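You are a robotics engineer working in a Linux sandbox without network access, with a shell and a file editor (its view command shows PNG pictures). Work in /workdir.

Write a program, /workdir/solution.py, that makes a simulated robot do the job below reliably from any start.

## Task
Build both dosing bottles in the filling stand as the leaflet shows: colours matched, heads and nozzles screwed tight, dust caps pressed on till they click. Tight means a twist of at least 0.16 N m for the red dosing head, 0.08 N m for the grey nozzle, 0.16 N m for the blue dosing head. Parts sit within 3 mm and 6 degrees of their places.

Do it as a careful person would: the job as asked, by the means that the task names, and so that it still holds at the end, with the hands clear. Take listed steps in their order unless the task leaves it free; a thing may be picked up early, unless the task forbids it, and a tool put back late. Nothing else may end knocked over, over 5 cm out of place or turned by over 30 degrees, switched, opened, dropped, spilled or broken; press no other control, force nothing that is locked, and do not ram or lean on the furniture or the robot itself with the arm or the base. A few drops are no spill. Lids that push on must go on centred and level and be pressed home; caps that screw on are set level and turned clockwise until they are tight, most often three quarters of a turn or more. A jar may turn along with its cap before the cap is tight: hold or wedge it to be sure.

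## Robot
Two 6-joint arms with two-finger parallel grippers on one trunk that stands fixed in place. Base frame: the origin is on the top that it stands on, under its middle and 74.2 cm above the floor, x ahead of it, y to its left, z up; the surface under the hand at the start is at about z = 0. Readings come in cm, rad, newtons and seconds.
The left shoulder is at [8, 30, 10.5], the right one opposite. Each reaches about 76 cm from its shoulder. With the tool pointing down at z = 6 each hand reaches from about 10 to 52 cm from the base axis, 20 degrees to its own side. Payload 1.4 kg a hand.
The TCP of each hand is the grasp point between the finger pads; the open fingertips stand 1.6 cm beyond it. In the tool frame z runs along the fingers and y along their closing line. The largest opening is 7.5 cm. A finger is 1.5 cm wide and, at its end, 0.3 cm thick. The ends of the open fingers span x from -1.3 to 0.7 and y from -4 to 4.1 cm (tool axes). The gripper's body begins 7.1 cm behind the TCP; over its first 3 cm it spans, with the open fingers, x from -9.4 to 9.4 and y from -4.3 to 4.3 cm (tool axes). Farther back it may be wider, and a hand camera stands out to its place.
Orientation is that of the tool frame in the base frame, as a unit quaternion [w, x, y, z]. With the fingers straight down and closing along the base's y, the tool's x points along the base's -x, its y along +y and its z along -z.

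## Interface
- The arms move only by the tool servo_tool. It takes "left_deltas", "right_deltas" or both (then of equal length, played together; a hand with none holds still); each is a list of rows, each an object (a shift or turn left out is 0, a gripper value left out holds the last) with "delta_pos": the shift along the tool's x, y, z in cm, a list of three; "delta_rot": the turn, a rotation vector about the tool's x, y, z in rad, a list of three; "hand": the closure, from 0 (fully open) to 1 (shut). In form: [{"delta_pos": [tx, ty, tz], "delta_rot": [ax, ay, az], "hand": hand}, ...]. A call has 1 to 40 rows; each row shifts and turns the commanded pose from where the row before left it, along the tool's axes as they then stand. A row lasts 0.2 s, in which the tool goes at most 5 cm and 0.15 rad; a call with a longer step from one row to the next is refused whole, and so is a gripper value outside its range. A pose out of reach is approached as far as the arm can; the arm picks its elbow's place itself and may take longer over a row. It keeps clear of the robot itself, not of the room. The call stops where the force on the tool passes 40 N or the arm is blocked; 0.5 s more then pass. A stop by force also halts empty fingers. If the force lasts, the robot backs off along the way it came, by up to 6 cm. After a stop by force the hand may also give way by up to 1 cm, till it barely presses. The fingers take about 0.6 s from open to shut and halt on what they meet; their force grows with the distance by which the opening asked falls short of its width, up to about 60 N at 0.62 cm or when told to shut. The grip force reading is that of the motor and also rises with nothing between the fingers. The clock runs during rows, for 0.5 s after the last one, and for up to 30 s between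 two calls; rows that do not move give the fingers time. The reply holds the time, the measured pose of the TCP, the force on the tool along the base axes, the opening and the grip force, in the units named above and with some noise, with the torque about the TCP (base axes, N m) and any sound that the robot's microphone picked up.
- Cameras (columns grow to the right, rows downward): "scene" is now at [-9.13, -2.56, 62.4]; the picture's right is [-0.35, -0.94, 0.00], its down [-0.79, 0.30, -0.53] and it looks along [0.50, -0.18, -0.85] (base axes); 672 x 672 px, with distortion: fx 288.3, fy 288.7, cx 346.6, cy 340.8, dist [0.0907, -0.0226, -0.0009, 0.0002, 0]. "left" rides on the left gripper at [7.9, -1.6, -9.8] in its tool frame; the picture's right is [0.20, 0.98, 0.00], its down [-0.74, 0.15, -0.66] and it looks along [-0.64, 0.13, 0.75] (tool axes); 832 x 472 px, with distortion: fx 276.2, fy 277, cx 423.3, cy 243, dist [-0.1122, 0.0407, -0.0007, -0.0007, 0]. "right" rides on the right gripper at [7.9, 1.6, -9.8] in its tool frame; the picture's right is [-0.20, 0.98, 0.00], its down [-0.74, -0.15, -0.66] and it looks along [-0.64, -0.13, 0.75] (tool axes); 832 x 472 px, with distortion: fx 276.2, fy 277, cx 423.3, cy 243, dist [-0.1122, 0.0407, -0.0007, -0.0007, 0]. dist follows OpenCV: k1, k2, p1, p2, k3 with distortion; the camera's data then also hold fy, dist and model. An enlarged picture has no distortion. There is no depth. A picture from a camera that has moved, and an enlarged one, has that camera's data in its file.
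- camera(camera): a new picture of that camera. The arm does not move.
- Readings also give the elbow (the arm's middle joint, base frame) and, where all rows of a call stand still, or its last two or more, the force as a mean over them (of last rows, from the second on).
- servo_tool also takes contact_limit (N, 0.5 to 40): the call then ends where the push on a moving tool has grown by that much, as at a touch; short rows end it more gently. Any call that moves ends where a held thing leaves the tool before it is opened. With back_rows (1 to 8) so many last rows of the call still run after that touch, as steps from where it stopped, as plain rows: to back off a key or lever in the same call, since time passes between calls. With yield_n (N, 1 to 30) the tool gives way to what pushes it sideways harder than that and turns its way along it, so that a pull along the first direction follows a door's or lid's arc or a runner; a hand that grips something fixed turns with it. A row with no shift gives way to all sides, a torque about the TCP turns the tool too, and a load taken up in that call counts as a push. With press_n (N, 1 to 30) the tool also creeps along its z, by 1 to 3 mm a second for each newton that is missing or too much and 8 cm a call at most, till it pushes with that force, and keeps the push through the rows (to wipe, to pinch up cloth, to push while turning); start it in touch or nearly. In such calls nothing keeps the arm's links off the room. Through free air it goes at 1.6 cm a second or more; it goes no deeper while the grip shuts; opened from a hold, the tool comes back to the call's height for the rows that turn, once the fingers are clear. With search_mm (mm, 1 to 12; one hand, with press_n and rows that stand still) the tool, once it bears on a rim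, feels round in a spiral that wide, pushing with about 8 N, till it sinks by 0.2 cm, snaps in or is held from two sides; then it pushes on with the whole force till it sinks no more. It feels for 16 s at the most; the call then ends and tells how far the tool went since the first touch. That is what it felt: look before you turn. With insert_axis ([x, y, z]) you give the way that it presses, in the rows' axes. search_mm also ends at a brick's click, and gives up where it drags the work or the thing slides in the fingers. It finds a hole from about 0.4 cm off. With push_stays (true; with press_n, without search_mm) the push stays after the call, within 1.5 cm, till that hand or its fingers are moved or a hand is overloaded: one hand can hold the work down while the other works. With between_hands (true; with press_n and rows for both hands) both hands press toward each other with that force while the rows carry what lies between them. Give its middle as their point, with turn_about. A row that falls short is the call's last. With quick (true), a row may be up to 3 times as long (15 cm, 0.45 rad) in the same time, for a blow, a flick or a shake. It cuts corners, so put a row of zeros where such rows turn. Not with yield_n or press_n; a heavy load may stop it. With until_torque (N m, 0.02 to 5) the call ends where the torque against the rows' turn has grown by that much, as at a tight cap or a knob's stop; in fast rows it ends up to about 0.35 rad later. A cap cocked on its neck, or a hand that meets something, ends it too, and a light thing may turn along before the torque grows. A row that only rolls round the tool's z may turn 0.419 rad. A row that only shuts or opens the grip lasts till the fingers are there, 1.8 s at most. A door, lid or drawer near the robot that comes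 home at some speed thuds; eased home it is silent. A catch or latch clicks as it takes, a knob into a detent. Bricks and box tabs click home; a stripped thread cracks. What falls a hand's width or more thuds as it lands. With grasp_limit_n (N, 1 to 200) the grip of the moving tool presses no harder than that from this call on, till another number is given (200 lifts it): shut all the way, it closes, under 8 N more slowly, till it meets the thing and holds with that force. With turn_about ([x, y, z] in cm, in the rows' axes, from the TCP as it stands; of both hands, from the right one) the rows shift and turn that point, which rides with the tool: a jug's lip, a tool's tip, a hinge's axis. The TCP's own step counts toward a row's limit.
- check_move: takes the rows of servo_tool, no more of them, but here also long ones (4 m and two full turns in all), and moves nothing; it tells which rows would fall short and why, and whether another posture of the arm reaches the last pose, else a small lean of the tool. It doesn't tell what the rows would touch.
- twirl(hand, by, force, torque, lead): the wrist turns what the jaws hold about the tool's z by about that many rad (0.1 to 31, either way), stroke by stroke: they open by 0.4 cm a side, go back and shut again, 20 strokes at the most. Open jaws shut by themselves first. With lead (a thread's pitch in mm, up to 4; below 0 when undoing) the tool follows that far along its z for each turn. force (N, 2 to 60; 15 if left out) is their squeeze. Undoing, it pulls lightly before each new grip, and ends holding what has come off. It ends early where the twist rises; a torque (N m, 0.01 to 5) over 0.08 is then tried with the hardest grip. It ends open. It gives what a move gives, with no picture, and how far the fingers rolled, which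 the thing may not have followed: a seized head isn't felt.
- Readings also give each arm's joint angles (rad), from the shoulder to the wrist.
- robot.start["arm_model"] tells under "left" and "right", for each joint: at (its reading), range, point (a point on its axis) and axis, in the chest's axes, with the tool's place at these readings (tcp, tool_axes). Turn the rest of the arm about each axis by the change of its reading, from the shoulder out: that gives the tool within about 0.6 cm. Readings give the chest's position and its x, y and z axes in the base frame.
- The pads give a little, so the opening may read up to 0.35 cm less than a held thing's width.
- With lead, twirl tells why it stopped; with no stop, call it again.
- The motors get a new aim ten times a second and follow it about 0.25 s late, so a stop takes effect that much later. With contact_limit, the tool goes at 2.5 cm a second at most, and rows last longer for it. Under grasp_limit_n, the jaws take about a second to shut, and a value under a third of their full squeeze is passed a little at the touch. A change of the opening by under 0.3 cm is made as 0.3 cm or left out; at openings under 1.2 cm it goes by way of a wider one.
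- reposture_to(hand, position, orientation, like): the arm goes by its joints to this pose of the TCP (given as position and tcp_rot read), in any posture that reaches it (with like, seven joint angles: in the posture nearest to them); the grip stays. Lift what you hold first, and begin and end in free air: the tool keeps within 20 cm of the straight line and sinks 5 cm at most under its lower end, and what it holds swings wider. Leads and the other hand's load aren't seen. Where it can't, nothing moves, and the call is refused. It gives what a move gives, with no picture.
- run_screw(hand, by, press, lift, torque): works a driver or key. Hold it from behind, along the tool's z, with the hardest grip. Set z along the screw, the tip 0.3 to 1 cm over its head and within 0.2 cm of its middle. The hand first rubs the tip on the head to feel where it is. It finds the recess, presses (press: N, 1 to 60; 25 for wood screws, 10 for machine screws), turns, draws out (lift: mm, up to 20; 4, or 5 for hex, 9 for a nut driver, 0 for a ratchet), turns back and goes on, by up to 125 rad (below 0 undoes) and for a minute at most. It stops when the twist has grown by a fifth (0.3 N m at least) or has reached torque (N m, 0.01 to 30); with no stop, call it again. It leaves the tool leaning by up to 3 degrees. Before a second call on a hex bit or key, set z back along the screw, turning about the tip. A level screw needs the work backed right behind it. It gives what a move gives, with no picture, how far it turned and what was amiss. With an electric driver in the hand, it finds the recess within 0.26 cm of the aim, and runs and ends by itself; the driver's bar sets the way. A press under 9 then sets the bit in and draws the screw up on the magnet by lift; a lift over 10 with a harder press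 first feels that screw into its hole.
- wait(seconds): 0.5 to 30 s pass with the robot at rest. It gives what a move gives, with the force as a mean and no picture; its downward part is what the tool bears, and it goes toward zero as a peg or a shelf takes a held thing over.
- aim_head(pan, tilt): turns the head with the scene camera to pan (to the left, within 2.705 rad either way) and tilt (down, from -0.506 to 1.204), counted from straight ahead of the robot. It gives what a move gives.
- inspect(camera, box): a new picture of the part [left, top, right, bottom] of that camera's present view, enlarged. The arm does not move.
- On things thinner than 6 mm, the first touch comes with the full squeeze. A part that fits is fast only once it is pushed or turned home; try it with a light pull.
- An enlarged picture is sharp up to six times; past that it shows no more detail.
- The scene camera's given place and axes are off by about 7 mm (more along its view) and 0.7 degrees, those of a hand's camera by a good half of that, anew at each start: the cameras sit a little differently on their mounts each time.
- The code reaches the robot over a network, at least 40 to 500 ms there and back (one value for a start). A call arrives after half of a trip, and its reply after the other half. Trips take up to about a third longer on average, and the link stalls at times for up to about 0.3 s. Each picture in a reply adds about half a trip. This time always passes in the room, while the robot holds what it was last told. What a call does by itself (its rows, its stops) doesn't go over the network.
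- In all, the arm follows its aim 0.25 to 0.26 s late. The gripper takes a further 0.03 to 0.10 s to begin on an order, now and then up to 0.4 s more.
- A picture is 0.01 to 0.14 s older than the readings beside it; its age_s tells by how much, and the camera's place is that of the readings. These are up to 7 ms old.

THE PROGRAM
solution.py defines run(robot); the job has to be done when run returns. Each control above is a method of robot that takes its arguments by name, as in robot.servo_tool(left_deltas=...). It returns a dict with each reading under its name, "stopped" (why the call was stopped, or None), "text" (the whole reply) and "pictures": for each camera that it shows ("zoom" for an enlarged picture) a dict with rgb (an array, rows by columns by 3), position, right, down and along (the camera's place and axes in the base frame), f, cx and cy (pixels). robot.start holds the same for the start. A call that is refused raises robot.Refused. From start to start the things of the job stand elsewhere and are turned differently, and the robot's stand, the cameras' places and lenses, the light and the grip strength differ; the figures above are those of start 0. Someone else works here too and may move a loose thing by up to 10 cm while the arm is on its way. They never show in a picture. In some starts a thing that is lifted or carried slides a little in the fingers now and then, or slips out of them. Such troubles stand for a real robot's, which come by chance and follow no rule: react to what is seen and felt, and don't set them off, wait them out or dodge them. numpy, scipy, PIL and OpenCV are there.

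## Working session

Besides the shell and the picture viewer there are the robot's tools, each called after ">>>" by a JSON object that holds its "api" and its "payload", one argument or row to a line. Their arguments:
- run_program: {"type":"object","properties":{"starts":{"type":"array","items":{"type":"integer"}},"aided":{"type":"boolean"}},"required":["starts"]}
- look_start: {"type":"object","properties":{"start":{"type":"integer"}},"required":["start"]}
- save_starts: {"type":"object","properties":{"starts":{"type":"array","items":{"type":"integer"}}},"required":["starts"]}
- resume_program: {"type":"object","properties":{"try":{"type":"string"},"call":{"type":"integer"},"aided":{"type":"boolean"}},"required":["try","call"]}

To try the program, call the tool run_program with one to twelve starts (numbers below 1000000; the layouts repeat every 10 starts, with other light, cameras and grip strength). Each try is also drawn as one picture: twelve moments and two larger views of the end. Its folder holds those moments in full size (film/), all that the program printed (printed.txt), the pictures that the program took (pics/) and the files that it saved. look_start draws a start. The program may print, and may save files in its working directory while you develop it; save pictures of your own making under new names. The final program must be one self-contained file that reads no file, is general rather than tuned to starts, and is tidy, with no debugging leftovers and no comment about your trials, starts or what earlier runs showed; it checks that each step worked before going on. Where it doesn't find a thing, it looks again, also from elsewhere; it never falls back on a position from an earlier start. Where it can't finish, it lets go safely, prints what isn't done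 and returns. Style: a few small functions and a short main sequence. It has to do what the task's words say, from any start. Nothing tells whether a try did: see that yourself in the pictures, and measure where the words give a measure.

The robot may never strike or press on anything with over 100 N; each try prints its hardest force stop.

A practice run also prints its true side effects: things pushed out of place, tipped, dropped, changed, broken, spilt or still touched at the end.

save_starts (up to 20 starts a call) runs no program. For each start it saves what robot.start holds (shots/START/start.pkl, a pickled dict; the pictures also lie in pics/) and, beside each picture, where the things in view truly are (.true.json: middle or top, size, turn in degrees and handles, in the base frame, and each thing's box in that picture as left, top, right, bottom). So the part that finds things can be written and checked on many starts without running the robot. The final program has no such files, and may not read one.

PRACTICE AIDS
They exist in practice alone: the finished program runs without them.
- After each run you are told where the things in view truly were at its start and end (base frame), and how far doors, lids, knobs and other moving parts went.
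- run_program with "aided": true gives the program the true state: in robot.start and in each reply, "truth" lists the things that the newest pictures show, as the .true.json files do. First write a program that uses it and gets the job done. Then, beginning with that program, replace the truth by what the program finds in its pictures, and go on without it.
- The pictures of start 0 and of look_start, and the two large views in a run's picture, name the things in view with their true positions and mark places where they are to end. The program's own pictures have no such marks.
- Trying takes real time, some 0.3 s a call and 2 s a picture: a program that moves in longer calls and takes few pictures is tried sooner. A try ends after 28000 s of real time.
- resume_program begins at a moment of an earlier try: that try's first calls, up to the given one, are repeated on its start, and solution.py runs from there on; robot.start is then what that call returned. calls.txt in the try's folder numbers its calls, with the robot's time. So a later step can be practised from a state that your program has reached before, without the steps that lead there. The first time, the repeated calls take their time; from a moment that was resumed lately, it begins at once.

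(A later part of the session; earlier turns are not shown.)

View /workdir/runs/002_start0/pics/001_zoom.png

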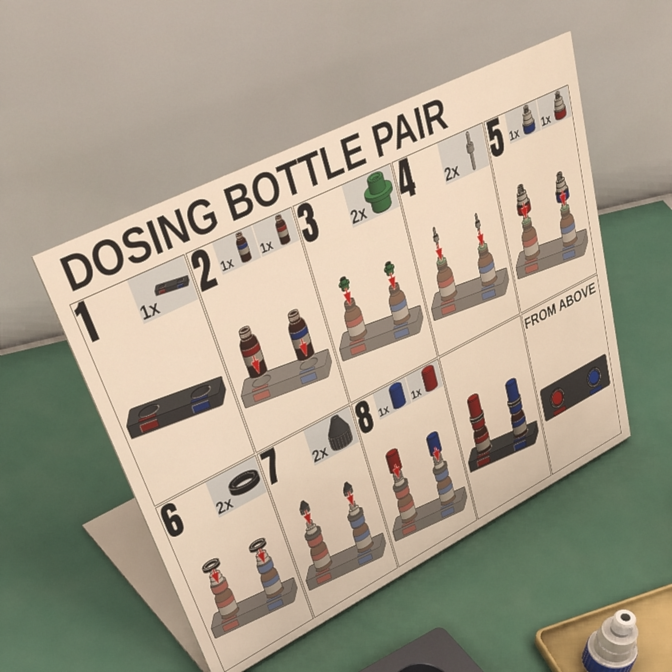

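View /workdir/runs/002_start0/pics/002_zoom.png

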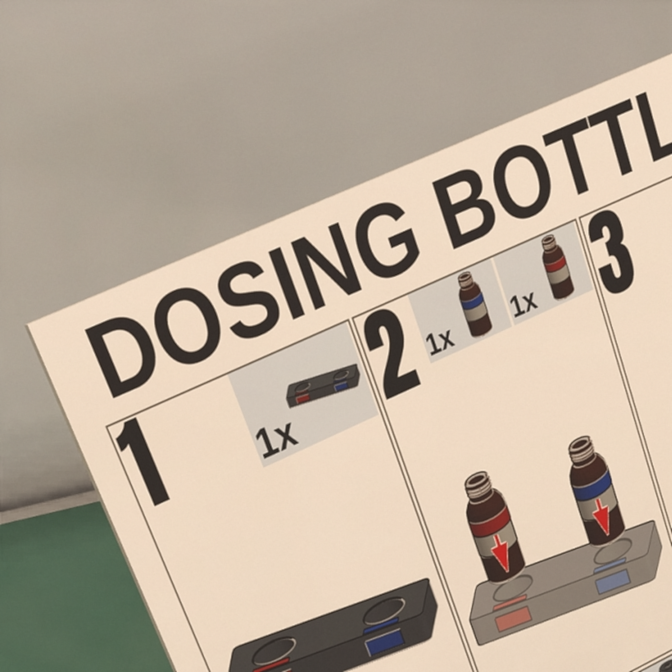

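View /workdir/runs/002_start0/pics/003_zoom.png

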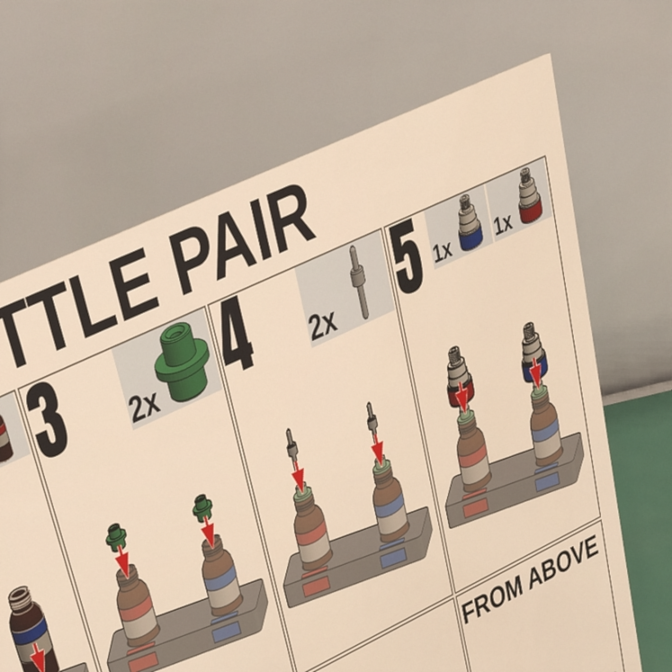

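View /workdir/runs/002_start0/pics/004_zoom.png

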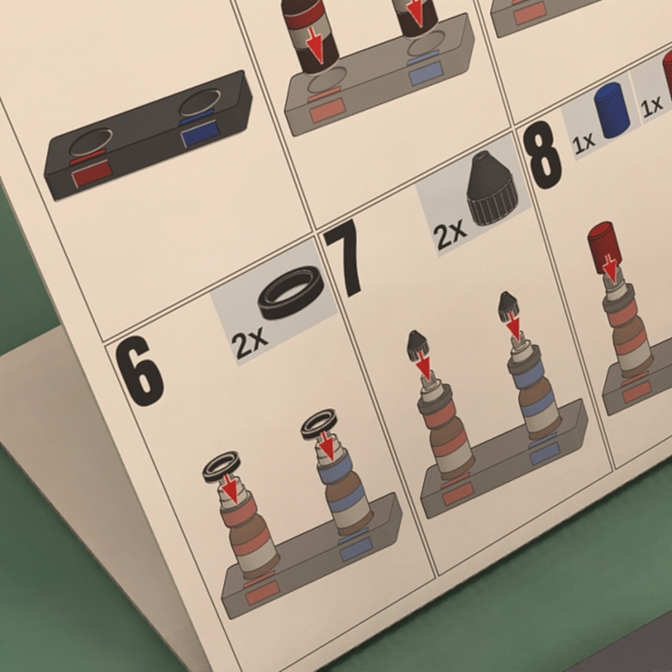

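View /workdir/runs/002_start0/pics/005_zoom.png

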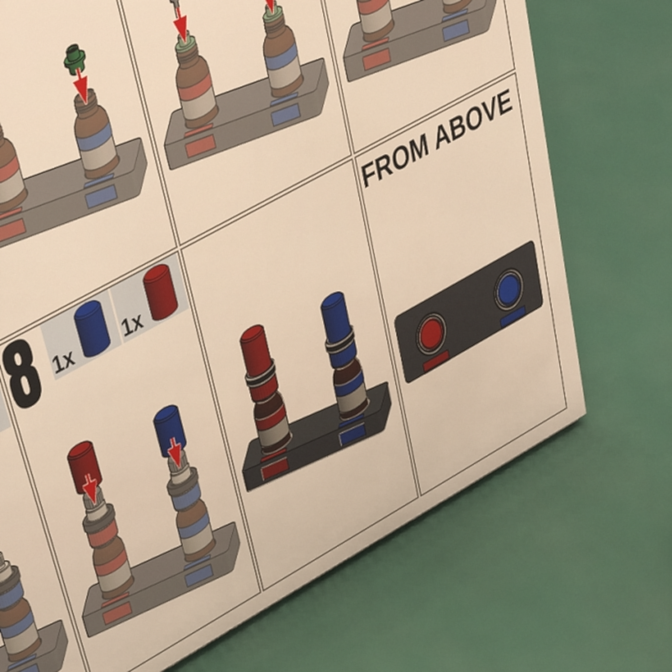

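View /workdir/runs/002_start0/pics/006_zoom.png

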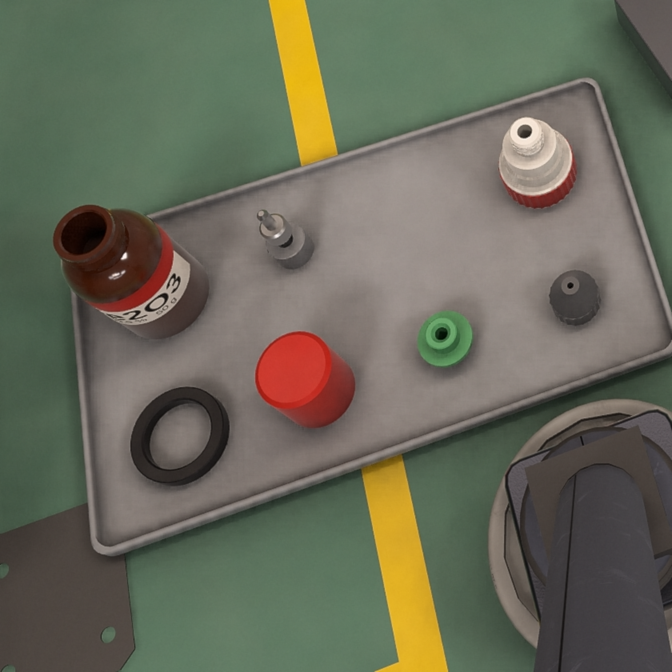

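View /workdir/runs/002_start0/film.png

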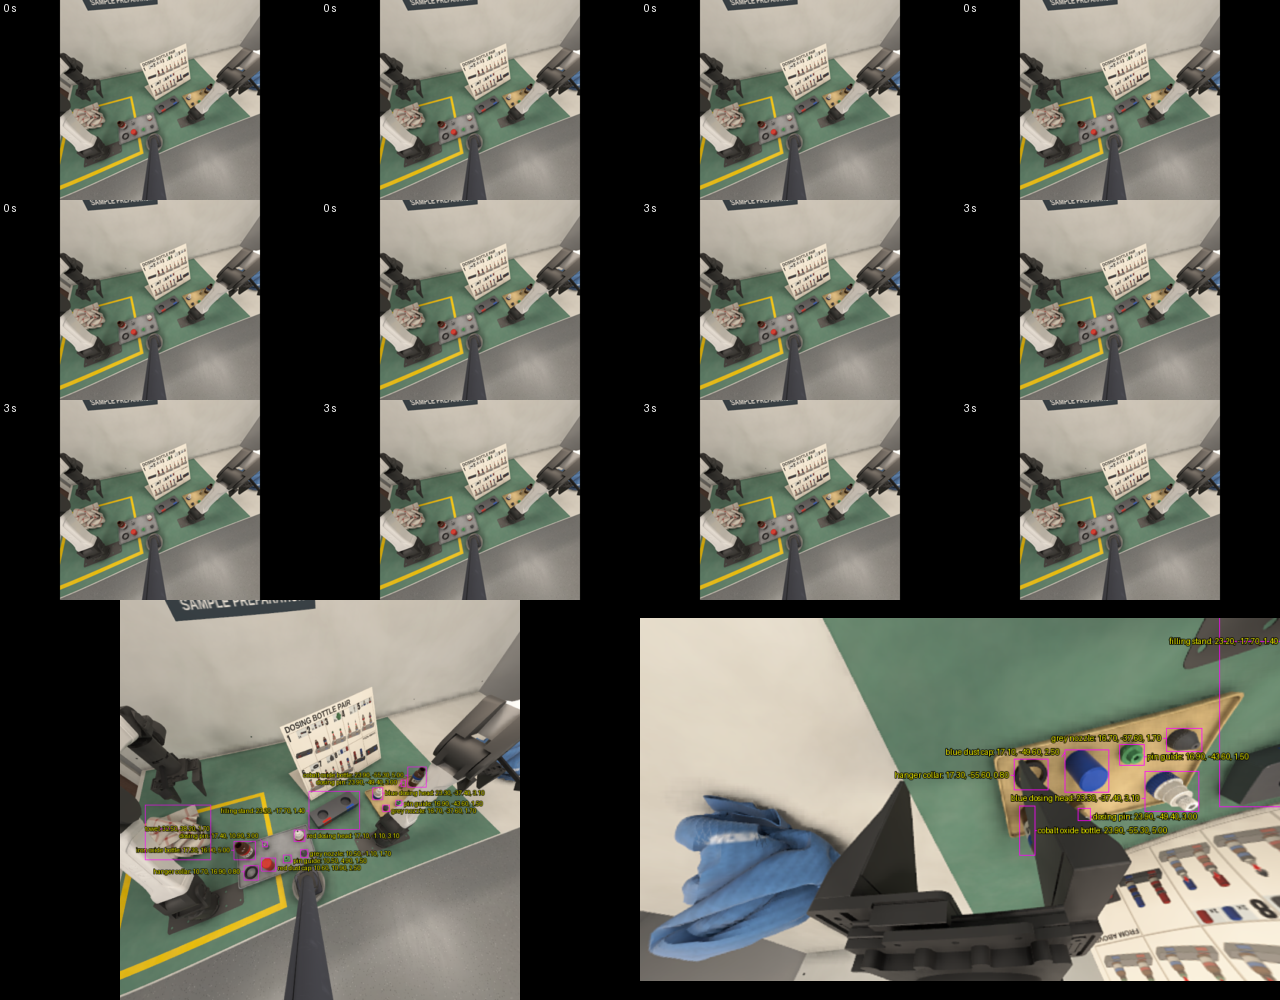

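```bash
cd /workdir; mkdir -p tmp; cat > tmp/mont.py <<'EOF'
import sys, cv2, numpy as np
def mont(files, out, cols=3, scale=1.0, labels=None):
    ims=[cv2.imread(f) if isinstance(f,str) else f for f in files]
    ims=[cv2.resize(i,None,fx=scale,fy=scale,interpolation=cv2.INTER_AREA) for i in ims]
    h=max(i.shape[0] for i in ims); w=max(i.shape[1] for i in ims)
    rows=(len(ims)+cols-1)//cols
    M=np.zeros((rows*h,cols*w,3),np.uint8)
    for k,i in enumerate(ims):
        r,c=divmod(k,cols); M[r*h:r*h+i.shape[0],c*w:c*w+i.shape[1]]=i
        lab = labels[k] if labels else (files[k][-24:] if isinstance(files[k],str) else str(k))
        cv2.putText(M,lab,(c*w+4,r*h+16),0,0.5,(0,255,255),1)
    cv2.imwrite(out,M)
if __name__=="__main__":
    mont(sys.argv[4:],sys.argv[1],int(sys.argv[2]),float(sys.argv[3]))
EOF
python3 tmp/mont.py tmp/a.png 3 0.9 shots/{1,2,3,4,5,6}/pics/000_scene.png; python3 tmp/mont.py tmp/b.png 3 0.9 shots/{7,8,9,10,11,12}/pics/000_scene.png
python3 - <<'EOF'
import json,pickle,glob
for s in range(20):
    d={}
    for c in ('scene','left','right'):
        for t in json.load(open(f'shots/{s}/pics/000_{c}.true.json'))['things']:
            d[(t['name'],tuple(t['centre']))]=t
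    st=pickle.load(open(f'shots/{s}/start.pkl','rb'))
    print(s, st['left_position'], st['right_position'], st['head pan, tilt'], st['chest position'])
    if s<12:
      for (n,c),t in d.items(): print('    ',n,c,t.get('yaw'),t.get('size') if s in(1,2) else '')
EOF
```

```text
0 [39.86, 29.35, 11.63] [8.38, -63.94, 12.35] [-0.356, 1.012] [-0.01, 0.01, 10.5]
     filling stand (23.2, -17.7, 1.4) -76.0 
     iron oxide bottle (17.3, 16.9, 5.0) -91.0 
     pin guide (10.5, 4.9, 1.5) -91.0 
     dosing pin (17.4, 10.9, 3.0) -91.0 
     hanger collar (10.7, 16.9, 0.8) -91.0 
     cobalt oxide bottle (23.9, -55.3, 5.0) -88.0 
     pin guide (16.9, -43.6, 1.5) -88.0 
     dosing pin (23.9, -49.4, 3.0) -88.0 
     hanger collar (17.3, -55.6, 0.8) -88.0 
     red dosing head (17.1, -1.1, 3.1) 89.0 
     grey nozzle (10.5, -1.1, 1.7) 89.0 
     red dust cap (10.6, 10.9, 2.5) 89.0 
     blue dosing head (23.3, -37.4, 3.1) 92.0 
     grey nozzle (16.7, -37.6, 1.7) 92.0 
     blue dust cap (17.1, -49.6, 2.5) 92.0 
     towel (32.5, 38.2, 1.7) None 
1 [30.52, 29.36, 13.32] [39.9, -29.39, 12.17] [0.037, 1.059] [-0.01, 0.01, 10.52]
     filling stand (17.4, 1.5, 1.4) -111.0 [20.0, 7.2, 2.8]
     iron oxide bottle (23.7, 38.0, 5.0) -87.0 [4.0, 4.0, 9.2]
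     pin guide (17.8, 25.6, 1.5) -87.0 [2.4, 2.4, 2.2]
     dosing pin (24.3, 32.0, 3.0) -87.0 [1.2, 1.2, 5.2]
     hanger collar (17.1, 37.6, 0.8) -87.0 [4.0, 3.8, 0.8]
     cobalt oxide bottle (22.3, -34.3, 5.0) -90.0 [4.0, 4.0, 9.2]
     pin guide (15.7, -22.2, 1.5) -90.0 [2.4, 2.4, 2.2]
     dosing pin (22.5, -28.3, 3.0) -90.0 [1.2, 1.2, 5.2]
     red dosing head (24.7, 20.0, 3.1) 93.0 [3.6, 3.6, 5.4]
     grey nozzle (18.2, 19.7, 1.7) 93.0 [2.3, 2.3, 2.6]
     red dust cap (17.5, 31.6, 2.5) 93.0 [3.2, 3.2, 4.2]
     blue dosing head (22.4, -16.3, 3.1) 90.0 [3.6, 3.6, 5.4]
     grey nozzle (15.8, -16.2, 1.7) 90.0 [2.3, 2.3, 2.6]
     blue dust cap (15.7, -28.2, 2.5) 90.0 [3.2, 3.2, 4.2]
     grey head tray (21.0, 28.8, 1.0) -87.0 [26.0, 14.5, 2.0]
     beige head tray (19.1, -25.2, 1.0) -90.0 [26.0, 14.5, 2.0]
2 [39.73, 29.31, 11.55] [30.68, -29.45, 12.4] [-0.792, 1.082] [0.02, -0.0, 10.51]
     filling stand (23.7, -39.5, 1.4) -78.0 [20.0, 7.2, 2.8]
     iron oxide bottle (21.8, -2.6, 5.0) -85.0 [4.0, 4.0, 9.2]
     pin guide (16.3, -15.1, 1.5) -85.0 [2.4, 2.4, 2.2]
     dosing pin (22.5, -8.5, 3.0) -85.0 [1.2, 1.2, 5.2]
     hanger collar (15.2, -3.2, 0.8) -85.0 [4.0, 3.8, 0.8]
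     cobalt oxide bottle (18.9, -76.1, 5.0) -93.0 [4.0, 4.0, 9.2]
     pin guide (12.9, -63.8, 1.5) -93.0 [2.4, 2.4, 2.2]
     dosing pin (19.4, -70.2, 3.0) -93.0 [1.2, 1.2, 5.2]
     hanger collar (12.3, -75.8, 0.8) -93.0 [4.0, 3.8, 0.8]
     red dosing head (23.4, -20.5, 3.1) 95.0 [3.6, 3.6, 5.4]
     grey nozzle (16.8, -21.1, 1.7) 95.0 [2.3, 2.3, 2.6]
     red dust cap (15.8, -9.1, 2.5) 95.0 [3.2, 3.2, 4.2]
     blue dosing head (19.8, -58.2, 3.1) 87.0 [3.6, 3.6, 5.4]
     grey nozzle (13.2, -57.8, 1.7) 87.0 [2.3, 2.3, 2.6]
     blue dust cap (12.6, -69.8, 2.5) 87.0 [3.2, 3.2, 4.2]
     towel (32.5, 18.2, 1.7) None None
3 [39.71, 29.31, 11.6] [30.6, -29.37, 12.4] [-0.602, 0.93] [0.01, -0.01, 10.5]
     filling stand (21.6, -38.4, 1.4) -122.0 
     iron oxide bottle (21.0, -2.6, 5.0) -84.0 
     pin guide (15.6, -15.2, 1.5) -84.0 
     dosing pin (21.8, -8.6, 3.0) -84.0 
     hanger collar (14.5, -3.3, 0.8) -84.0 
     cobalt oxide bottle (19.0, -75.0, 5.0) -103.0 
     pin guide (15.2, -61.8, 1.5) -103.0 
     dosing pin (20.5, -69.2, 3.0) -103.0 
     hanger collar (12.6, -73.5, 0.8) -103.0 
     red dosing head (22.8, -20.6, 3.1) 96.0 
     grey nozzle (16.2, -21.2, 1.7) 96.0 
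     red dust cap (15.0, -9.3, 2.5) 96.0 
     blue dosing head (23.0, -57.4, 3.1) 77.0 
     grey nozzle (16.5, -55.9, 1.7) 77.0 
     blue dust cap (13.9, -67.7, 2.5) 77.0 
     dosing bottle leaflet (44.6, -28.7, 13.3) -90.0 
4 [39.84, 29.31, 11.42] [30.62, -29.44, 12.52] [-0.702, 1.018] [0.0, -0.02, 10.5]
     filling stand (19.5, -36.3, 1.4) -101.0 
     iron oxide bottle (20.8, -1.9, 5.0) -89.0 
     pin guide (14.5, -14.0, 1.5) -89.0 
     dosing pin (21.2, -7.9, 3.0) -89.0 
     hanger collar (14.2, -2.0, 0.8) -89.0 
     cobalt oxide bottle (18.2, -74.8, 5.0) -97.0 
     pin guide (13.1, -62.1, 1.5) -97.0 
     dosing pin (19.1, -68.9, 3.0) -97.0 
     hanger collar (11.6, -74.0, 0.8) -97.0 
     red dosing head (21.3, -19.9, 3.1) 91.0 
     grey nozzle (14.7, -20.0, 1.7) 91.0 
     red dust cap (14.4, -8.0, 2.5) 91.0 
     blue dosing head (20.4, -57.0, 3.1) 83.0 
     grey nozzle (13.8, -56.1, 1.7) 83.0 
     blue dust cap (12.4, -68.0, 2.5) 83.0 
     towel (32.5, 18.2, 1.7) None 
5 [39.8, 29.48, 11.26] [6.77, -57.19, 11.6] [-0.534, 1.019] [-0.02, 0.01, 10.5]
     filling stand (23.9, -30.3, 1.4) -94.0 
     iron oxide bottle (17.3, 8.0, 5.0) -87.0 
     pin guide (11.3, -4.3, 1.5) -87.0 
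     dosing pin (17.8, 2.0, 3.0) -87.0 
     hanger collar (10.7, 7.7, 0.8) -87.0 
     cobalt oxide bottle (21.8, -65.8, 5.0) -97.0 
     pin guide (16.6, -53.2, 1.5) -97.0 
     dosing pin (22.7, -59.9, 3.0) -97.0 
     hanger collar (15.3, -65.1, 0.8) -97.0 
     red dosing head (18.2, -10.0, 3.1) 93.0 
     grey nozzle (11.6, -10.3, 1.7) 93.0 
     red dust cap (11.0, 1.7, 2.5) 93.0 
     blue dosing head (23.9, -48.0, 3.1) 83.0 
     grey nozzle (17.3, -47.2, 1.7) 83.0 
     blue dust cap (16.0, -59.1, 2.5) 83.0 
     towel (32.5, 28.2, 1.7) None 
6 [39.71, 29.36, 11.58] [6.82, -57.16, 11.73] [-0.597, 1.007] [0.02, 0.01, 10.5]
     filling stand (23.3, -28.9, 1.4) -91.0 
     iron oxide bottle (23.7, 5.9, 5.0) -98.0 
     pin guide (15.5, -5.1, 1.5) -98.0 
     dosing pin (23.1, -0.1, 3.0) -98.0 
     hanger collar (17.2, 6.8, 0.8) -98.0 
     cobalt oxide bottle (21.1, -63.5, 5.0) -88.0 
     pin guide (14.0, -51.8, 1.5) -88.0 
     dosing pin (21.0, -57.5, 3.0) -88.0 
     hanger collar (14.5, -63.8, 0.8) -88.0 
     red dosing head (21.2, -11.9, 3.1) 82.0 
     grey nozzle (14.6, -11.0, 1.7) 82.0 
     red dust cap (16.4, 0.9, 2.5) 82.0 
     blue dosing head (20.4, -45.5, 3.1) 92.0 
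     grey nozzle (13.8, -45.8, 1.7) 92.0 
     blue dust cap (14.2, -57.8, 2.5) 92.0 
     towel (32.5, 28.2, 1.7) None 
7 [39.74, 29.35, 11.67] [38.78, -21.95, 12.55] [-0.688, 0.949] [-0.01, 0.01, 10.49]
     filling stand (22.5, -39.4, 1.4) -88.0 
     iron oxide bottle (23.1, -1.9, 5.0) -87.0 
     pin guide (17.1, -14.2, 1.5) -87.0 
     dosing pin (23.6, -7.9, 3.0) -87.0 
     hanger collar (16.5, -2.2, 0.8) -87.0 
     cobalt oxide bottle (24.3, -73.6, 5.0) -88.0 
     pin guide (17.2, -61.9, 1.5) -88.0 
     dosing pin (24.3, -67.6, 3.0) -88.0 
     hanger collar (17.7, -73.9, 0.8) -88.0 
     red dosing head (24.0, -19.9, 3.1) 93.0 
     grey nozzle (17.4, -20.2, 1.7) 93.0 
     red dust cap (16.8, -8.2, 2.5) 93.0 
     blue dosing head (23.6, -55.7, 3.1) 92.0 
     grey nozzle (17.0, -55.9, 1.7) 92.0 
     blue dust cap (17.5, -67.9, 2.5) 92.0 
     dosing bottle leaflet (50.3, -33.5, 13.3) -88.0 
8 [39.85, 29.3, 11.53] [30.59, -29.42, 12.41] [-0.717, 1.147] [0.01, 0.0, 10.49]
     filling stand (20.1, -37.6, 1.4) -85.0 
     iron oxide bottle (20.0, -1.3, 5.0) -84.0 
     pin guide (14.6, -13.9, 1.5) -84.0 
     dosing pin (20.8, -7.2, 3.0) -84.0 
     hanger collar (13.4, -1.9, 0.8) -84.0 
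     cobalt oxide bottle (16.6, -72.2, 5.0) -90.0 
     pin guide (9.9, -60.3, 1.5) -90.0 
     dosing pin (16.7, -66.2, 3.0) -90.0 
     hanger collar (10.0, -72.3, 0.8) -90.0 
     red dosing head (21.8, -19.2, 3.1) 96.0 
     grey nozzle (15.2, -19.8, 1.7) 96.0 
     red dust cap (14.0, -7.9, 2.5) 96.0 
     blue dosing head (16.4, -54.2, 3.1) 90.0 
     grey nozzle (9.8, -54.3, 1.7) 90.0 
     blue dust cap (9.9, -66.3, 2.5) 90.0 
     dosing bottle leaflet (46.6, -31.8, 13.3) -100.0 
9 [39.84, 29.25, 11.52] [30.6, -29.37, 12.42] [-0.67, 1.073] [-0.01, -0.0, 10.5]
     filling stand (24.2, -36.5, 1.4) -115.0 
     iron oxide bottle (21.0, -1.9, 5.0) -88.0 
     pin guide (14.7, -14.0, 1.5) -88.0 
     dosing pin (21.4, -7.9, 3.0) -88.0 
     hanger collar (14.4, -2.0, 0.8) -88.0 
     cobalt oxide bottle (18.6, -74.9, 5.0) -102.0 
     pin guide (14.6, -61.8, 1.5) -102.0 
     dosing pin (20.0, -69.0, 3.0) -102.0 
     hanger collar (12.2, -73.5, 0.8) -102.0 
     red dosing head (21.5, -19.8, 3.1) 92.0 
     grey nozzle (14.9, -20.0, 1.7) 92.0 
     red dust cap (14.6, -8.0, 2.5) 92.0 
     blue dosing head (22.3, -57.2, 3.1) 78.0 
     grey nozzle (15.8, -55.9, 1.7) 78.0 
     blue dust cap (13.4, -67.7, 2.5) 78.0 
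     dosing bottle leaflet (46.4, -32.1, 13.3) -93.0 
10 [39.85, 29.36, 11.65] [8.39, -63.94, 12.34] [-0.394, 1.009] [0.0, 0.02, 10.51]
     filling stand (23.2, -17.7, 1.4) -76.0 
     iron oxide bottle (17.3, 16.9, 5.0) -91.0 
     pin guide (10.5, 4.9, 1.5) -91.0 
     dosing pin (17.4, 10.9, 3.0) -91.0 
     hanger collar (10.7, 16.9, 0.8) -91.0 
     cobalt oxide bottle (23.9, -55.3, 5.0) -88.0 
     pin guide (16.9, -43.6, 1.5) -88.0 
     dosing pin (23.9, -49.4, 3.0) -88.0 
     hanger collar (17.3, -55.6, 0.8) -88.0 
     red dosing head (17.1, -1.1, 3.1) 89.0 
     grey nozzle (10.5, -1.1, 1.7) 89.0 
     red dust cap (10.6, 10.9, 2.5) 89.0 
     blue dosing head (23.3, -37.4, 3.1) 92.0 
     grey nozzle (16.7, -37.6, 1.7) 92.0 
     blue dust cap (17.1, -49.6, 2.5) 92.0 
     towel (32.5, 38.2, 1.7) None 
11 [30.55, 29.38, 13.3] [39.9, -29.36, 12.16] [0.037, 0.96] [-0.0, -0.0, 10.49]
     filling stand (17.4, 1.5, 1.4) -111.0 
     iron oxide bottle (23.7, 38.0, 5.0) -87.0 
     pin guide (17.8, 25.6, 1.5) -87.0 
     dosing pin (24.3, 32.0, 3.0) -87.0 
     hanger collar (17.1, 37.6, 0.8) -87.0 
     cobalt oxide bottle (22.3, -34.3, 5.0) -90.0 
     pin guide (15.7, -22.2, 1.5) -90.0 
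     dosing pin (22.5, -28.3, 3.0) -90.0 
     hanger collar (15.7, -34.2, 0.8) -90.0 
     red dosing head (24.7, 20.0, 3.1) 93.0 
     grey nozzle (18.2, 19.7, 1.7) 93.0 
     red dust cap (17.5, 31.6, 2.5) 93.0 
     blue dosing head (22.4, -16.3, 3.1) 90.0 
     grey nozzle (15.8, -16.2, 1.7) 90.0 
     blue dust cap (15.7, -28.2, 2.5) 90.0 
     grey head tray (21.0, 28.8, 1.0) -87.0 
12 [39.72, 29.31, 11.57] [30.7, -29.47, 12.41] [-0.754, 0.97] [0.02, -0.01, 10.5]
13 [39.74, 29.28, 11.62] [30.62, -29.37, 12.4] [-0.62, 1.096] [0.0, 0.0, 10.51]
14 [39.83, 29.32, 11.41] [30.64, -29.46, 12.52] [-0.75, 1.108] [0.02, 0.0, 10.49]
15 [39.83, 29.45, 11.28] [6.77, -57.18, 11.61] [-0.583, 1.002] [0.0, 0.01, 10.5]
16 [39.72, 29.36, 11.59] [6.81, -57.12, 11.71] [-0.581, 1.084] [-0.0, 0.01, 10.51]
17 [39.73, 29.36, 11.67] [38.78, -21.95, 12.53] [-0.691, 1.183] [-0.0, 0.02, 10.48]
18 [39.84, 29.34, 11.57] [30.59, -29.41, 12.42] [-0.747, 1.127] [-0.02, -0.0, 10.49]
19 [39.82, 29.22, 11.52] [30.61, -29.38, 12.41] [-0.654, 1.068] [-0.02, 0.0, 10.5]
```

View /workdir/tmp/a.png

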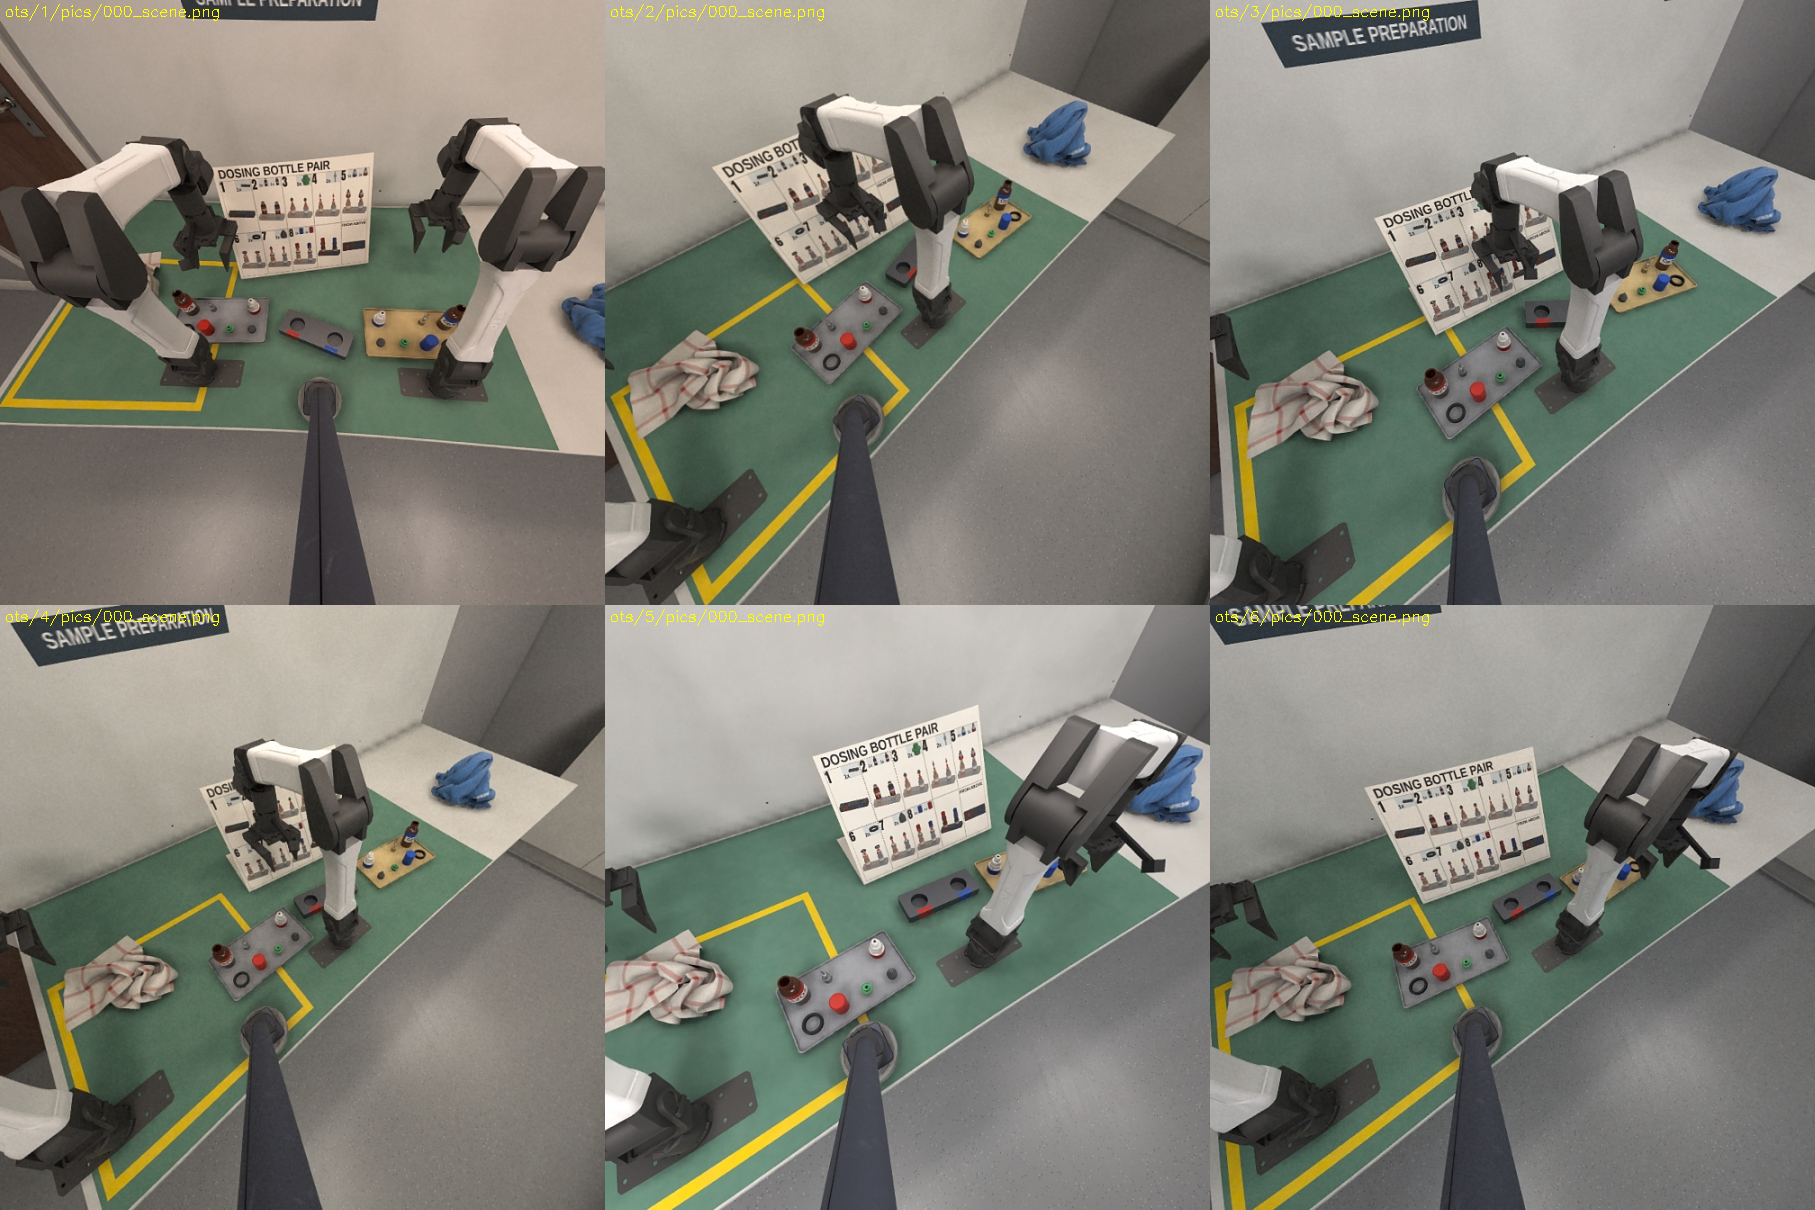

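View /workdir/tmp/b.png

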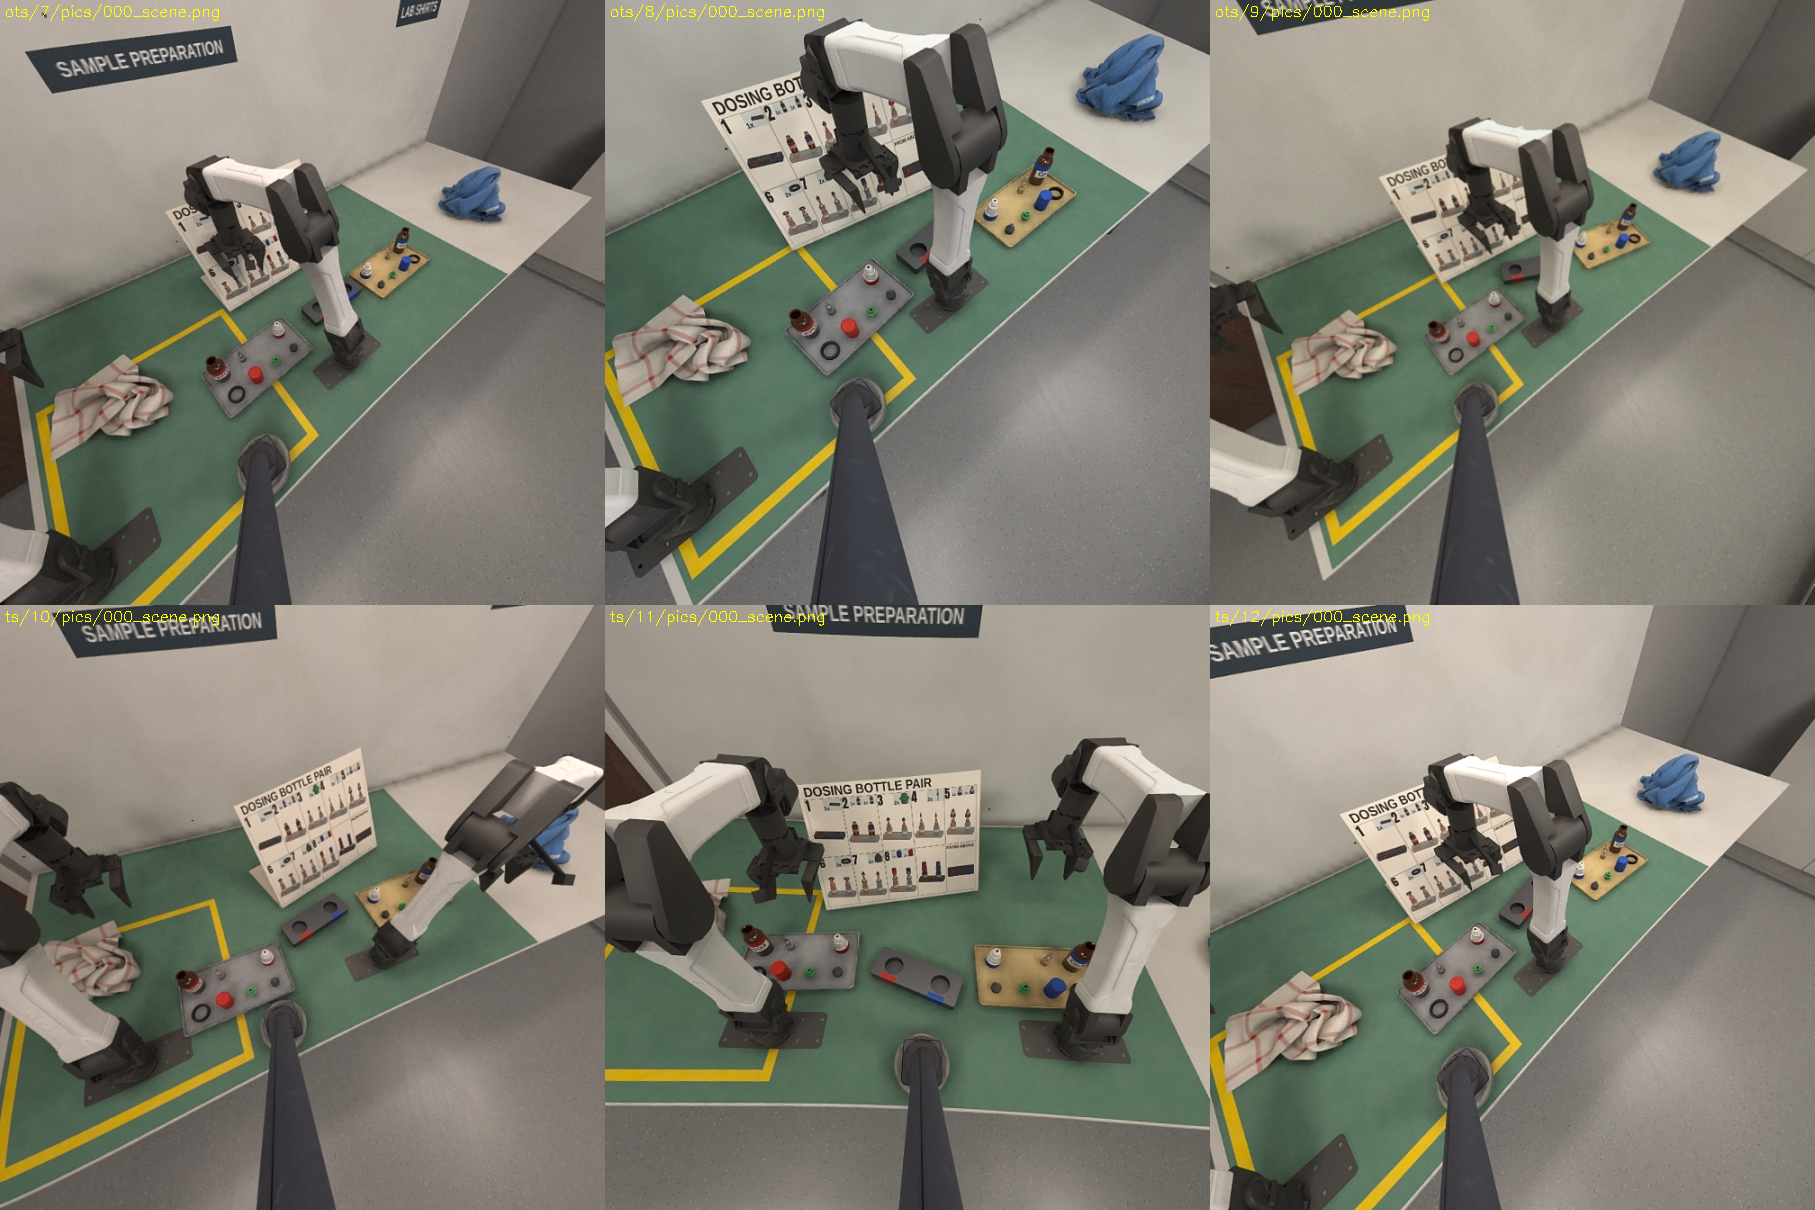

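```bash
cd /workdir
cat > tmp/kin.py <<'EOF'
import numpy as np, pickle
from scipy.spatial.transform import Rotation as Rot
class Kin:
    def __init__(s, m, chest=np.array([0,0,10.5])):
        s.at=np.array(m['at']); s.rng=np.array(m['range']); s.pt=np.array(m['point'])+chest; s.ax=np.array(m['axis'])
        s.tcp=np.array(m['tcp'])+chest; s.R=np.array(m['tool_axes']).T
    def fk(s,q,full=False):
        R=np.eye(3); t=np.zeros(3); P=[];A=[]
        for i in range(7):
            P.append(R@s.pt[i]+t); A.append(R@s.ax[i])
            if i==2: continue
            Ri=Rot.from_rotvec(s.ax[i]/np.linalg.norm(s.ax[i])*(q[i]-s.at[i])).as_matrix()
            t=t+R@(s.pt[i]-Ri@s.pt[i]); R=R@Ri
        if full: return R@s.tcp+t,R@s.R,np.array(P),np.array(A)
        return R@s.tcp+t,R@s.R
    def ik(s,p,R,q0=None,it=60):
        q=(s.at if q0 is None else q0).copy()
        for k in range(it):
            p0,R0,P,A=s.fk(q,True)
            e=np.r_[p-p0,20*Rot.from_matrix(R@R0.T).as_rotvec()]
            if np.linalg.norm(e)<1e-3: break
            J=np.vstack([np.cross(A,p0-P).T,20*A.T])
            dq=J.T@np.linalg.solve(J@J.T+0.5*np.eye(6),e)
            dq*=min(1,0.4/np.abs(dq).max())
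            q=np.clip(q+dq,s.rng[:,0],s.rng[:,1])
        return q,np.linalg.norm(e)
def down(yaw=0,tilt=0):
    return (Rot.from_euler('z',yaw)*Rot.from_euler('y',np.pi-tilt)).as_matrix()
if __name__=="__main__":
    for sn in (1,0,2):
        st=pickle.load(open(f'shots/{sn}/start.pkl','rb'))
        for side in ('left','right'):
            k=Kin(st['arm_model'][side]); 
            q=np.array([0,0,0,np.pi/2,np.pi/2,np.pi/2,0])
            p,R,P,A=k.fk(q,True); print(side,p.round(2),R.round(3).tolist()); print(P.round(2).tolist(),A.round(3).tolist())
    for tilt in (-5,0,5,10,20,30,45):
        row=[]
        for r in (8,10,12,14,17,20,24,28,32,36,40,44,48,52,56,60):
            zs=[z for z in np.arange(0,40,0.5) if k.ik(np.array([6+r,-30,z]),down(0,np.radians(tilt)),np.array([0,.3,0,1.3,1.3,1.57,0]),25)[1]<0.02]
            row.append(f"{r}:{zs[0]:.0f}-{zs[-1]:.1f}" if zs else f"{r}:--")
        print(tilt,' '.join(row))
EOF
time python3 tmp/kin.py
```

```text
left [28.1  29.99 18.87] [[-1.0, 0.0, 0.0], [0.0, 1.0, -0.0], [-0.0, -0.0, -1.0]]
[[6.0, 30.0, 6.41], [8.0, 29.99, 10.5], [8.0, 29.99, 10.5], [7.99, 30.0, 36.91], [32.5, 29.99, 42.91], [36.45, 30.0, 35.5], [32.49, 30.0, 31.98]] [[0.0, 0.0, -1.0], [0.0, 1.0, 0.0], [0.0, 0.0, 0.0], [0.0, 1.0, 0.0], [0.0, 1.0, -0.0], [1.0, -0.0, 0.0], [-0.0, 0.0, 1.0]]
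right [ 28.1  -30.    18.87] [[-1.0, 0.0, 0.0], [0.0, 1.0, 0.0], [-0.0, 0.0, -1.0]]
[[6.0, -30.0, 6.41], [8.0, -30.0, 10.5], [8.0, -30.0, 10.5], [8.0, -30.0, 36.9], [32.49, -30.0, 42.91], [36.45, -30.0, 35.51], [32.49, -30.0, 31.97]] [[0.0, 0.0, 1.0], [-0.0, 1.0, 0.0], [0.0, 0.0, 0.0], [-0.0, 1.0, -0.0], [-0.0, 1.0, 0.0], [-1.0, -0.0, -0.0], [0.0, 0.0, -1.0]]
left [28.1  30.   18.87] [[-1.0, -0.0, -0.0], [-0.0, 1.0, -0.0], [0.0, -0.0, -1.0]]
[[6.0, 30.0, 6.41], [8.0, 29.99, 10.5], [8.0, 29.99, 10.5], [8.0, 30.0, 36.9], [32.5, 30.0, 42.91], [36.45, 30.01, 35.5], [32.5, 30.0, 31.98]] [[0.0, 0.0, -1.0], [-0.0, 1.0, 0.0], [0.0, 0.0, 0.0], [-0.0, 1.0, -0.0], [-0.0, 1.0, -0.0], [1.0, 0.0, -0.0], [0.0, 0.0, 1.0]]
right [ 28.1  -30.    18.87] [[-1.0, 0.0, -0.0], [0.0, 1.0, 0.0], [0.0, 0.0, -1.0]]
[[6.0, -30.0, 6.41], [8.0, -29.99, 10.5], [8.0, -29.99, 10.5], [8.0, -30.0, 36.9], [32.5, -29.99, 42.9], [36.45, -30.01, 35.5], [32.5, -30.01, 31.97]] [[0.0, 0.0, 1.0], [-0.0, 1.0, 0.0], [0.0, 0.0, 0.0], [-0.0, 1.0, 0.0], [-0.0, 1.0, -0.0], [-1.0, -0.0, 0.0], [-0.0, 0.0, -1.0]]
left [28.1  30.   18.87] [[-1.0, 0.0, -0.0], [0.0, 1.0, 0.0], [0.0, 0.0, -1.0]]
[[6.0, 30.0, 6.41], [8.0, 30.0, 10.5], [8.0, 30.0, 10.5], [8.0, 29.99, 36.91], [32.5, 30.0, 42.91], [36.44, 30.0, 35.5], [32.5, 30.0, 31.98]] [[0.0, 0.0, -1.0], [0.0, 1.0, 0.0], [0.0, 0.0, 0.0], [0.0, 1.0, 0.0], [0.0, 1.0, -0.0], [1.0, -0.0, -0.0], [0.0, -0.0, 1.0]]
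right [ 28.1  -30.    18.87] [[-1.0, 0.0, -0.0], [0.0, 1.0, 0.0], [-0.0, 0.0, -1.0]]
[[6.0, -30.0, 6.41], [8.0, -30.0, 10.5], [8.0, -30.0, 10.5], [8.0, -30.0, 36.91], [32.5, -30.0, 42.9], [36.45, -30.0, 35.5], [32.5, -30.0, 31.97]] [[0.0, 0.0, 1.0], [-0.0, 1.0, 0.0], [0.0, 0.0, 0.0], [-0.0, 1.0, -0.0], [-0.0, 1.0, -0.0], [-1.0, -0.0, 0.0], [-0.0, 0.0, -1.0]]
-5 8:0-13.0 10:0-14.0 12:0-14.5 14:0-15.5 17:0-16.0 20:0-16.0 24:0-16.0 28:0-15.0 32:0-13.5 36:0-11.0 40:0-7.5 44:0-2.0 48:-- 52:-- 56:-- 60:--
0 8:0-13.5 10:0-14.5 12:0-15.5 14:0-16.5 17:0-17.0 20:0-17.5 24:0-17.5 28:0-17.0 32:0-16.0 36:0-14.0 40:0-11.0 44:0-6.5 48:-- 52:-- 56:-- 60:--
5 8:0-14.5 10:0-15.5 12:0-17.0 14:0-17.5 17:0-18.5 20:0-19.5 24:0-19.5 28:0-19.5 32:0-18.5 36:0-16.5 40:0-14.0 44:0-10.5 48:0-4.0 52:-- 56:-- 60:--
10 8:0-15.0 10:0-16.5 12:0-18.0 14:0-19.0 17:0-20.5 20:0-21.0 24:0-21.5 28:0-21.5 32:0-20.5 36:0-19.5 40:0-17.0 44:0-14.0 48:0-8.5 52:-- 56:-- 60:--
20 8:0-17.0 10:0-19.0 12:0-21.0 14:0-22.0 17:0-23.5 20:0-25.0 24:0-25.5 28:0-26.0 32:0-25.5 36:0-24.5 40:0-22.5 44:0-20.0 48:0-16.0 52:0-10.0 56:-- 60:--
30 8:0-20.0 10:0-22.5 12:0-24.0 14:0-26.0 17:0-27.5 20:0-29.0 24:0-30.0 28:0-30.5 32:0-30.5 36:0-29.5 40:0-28.0 44:0-26.0 48:0-22.5 52:0-17.5 56:0-11.0 60:0-1.0
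45 8:8-26.5 10:6-29.0 12:3-31.0 14:0-32.5 17:0-34.5 20:0-36.0 24:0-37.0 28:0-37.5 32:0-37.5 36:0-37.0 40:0-35.5 44:0-33.5 48:0-30.5 52:0-27.0 56:0-22.5 60:0-17.0
real	0m33.578s
user	0m32.687s
sys	0m0.147s
```

```bash
cd /workdir; cat > solution.py <<'EOF'
import numpy as np
from scipy.spatial.transform import Rotation as Rot
np.set_printoptions(precision=3, suppress=True, linewidth=200)
def run(robot):
    def show(tag,r):
        q=r['right_tcp_rot']; R=Rot.from_quat([*q[1:],q[0]]).as_matrix()
        print(tag, r['t'], r['right_position'], np.degrees(Rot.from_matrix(np.diag([-1,1,-1])@R).as_rotvec()), r['right_force'], r['right_moment'], r['right_joint angles'], r['right_opening'], r['stopped'], list(r.get('pictures',{})))
    show('start',robot.start)
    def go(tag,rows,**kw):
        r=robot.servo_tool(right_deltas=rows,**kw); show(tag,r); return r
    r=go('zero',[{}]); print(r['text']); print(r.keys())
    go('zero',[{}]); go('zero',[{}]*5)
    for i in range(6): go('up .1',[{'delta_pos':[0,0,-.1]}])
    for i in range(6): go('down .1',[{'delta_pos':[0,0,.1]}])
    for i in range(6): go('y+.1',[{'delta_pos':[0,.1,0]}])
    for i in range(6): go('y-.1',[{'delta_pos':[0,-.1,0]}])
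    for i in range(6): go('x+.1',[{'delta_pos':[.1,0,0]}])
    for i in range(6): go('x-.1',[{'delta_pos':[-.1,0,0]}])
    go('up 3',[{'delta_pos':[0,0,-1]}]*3); go('zero',[{}]*5); go('down 3',[{'delta_pos':[0,0,1]}]*3); go('zero',[{}]*5)
    go('y 6',[{'delta_pos':[0,2,0]}]*3); go('zero',[{}]*5); go('y -6',[{'delta_pos':[0,-2,0]}]*3); go('zero',[{}]*5)
    go('x 6',[{'delta_pos':[2,0,0]}]*3); go('zero',[{}]*5); go('x -6',[{'delta_pos':[-2,0,0]}]*3); go('zero',[{}]*5)
    go('rz',[{'delta_rot':[0,0,.1]}]*3); go('-rz',[{'delta_rot':[0,0,-.1]}]*3)
    r=robot.check_move(right_deltas=[{'delta_pos':[0,0,-20]}]); print(r)
    r=robot.wait(seconds=1); show('wait',r); print(r['text'])
    r=robot.camera(camera='right'); print(r.keys(), r['text'])
EOF
```

```text
(no output)
```

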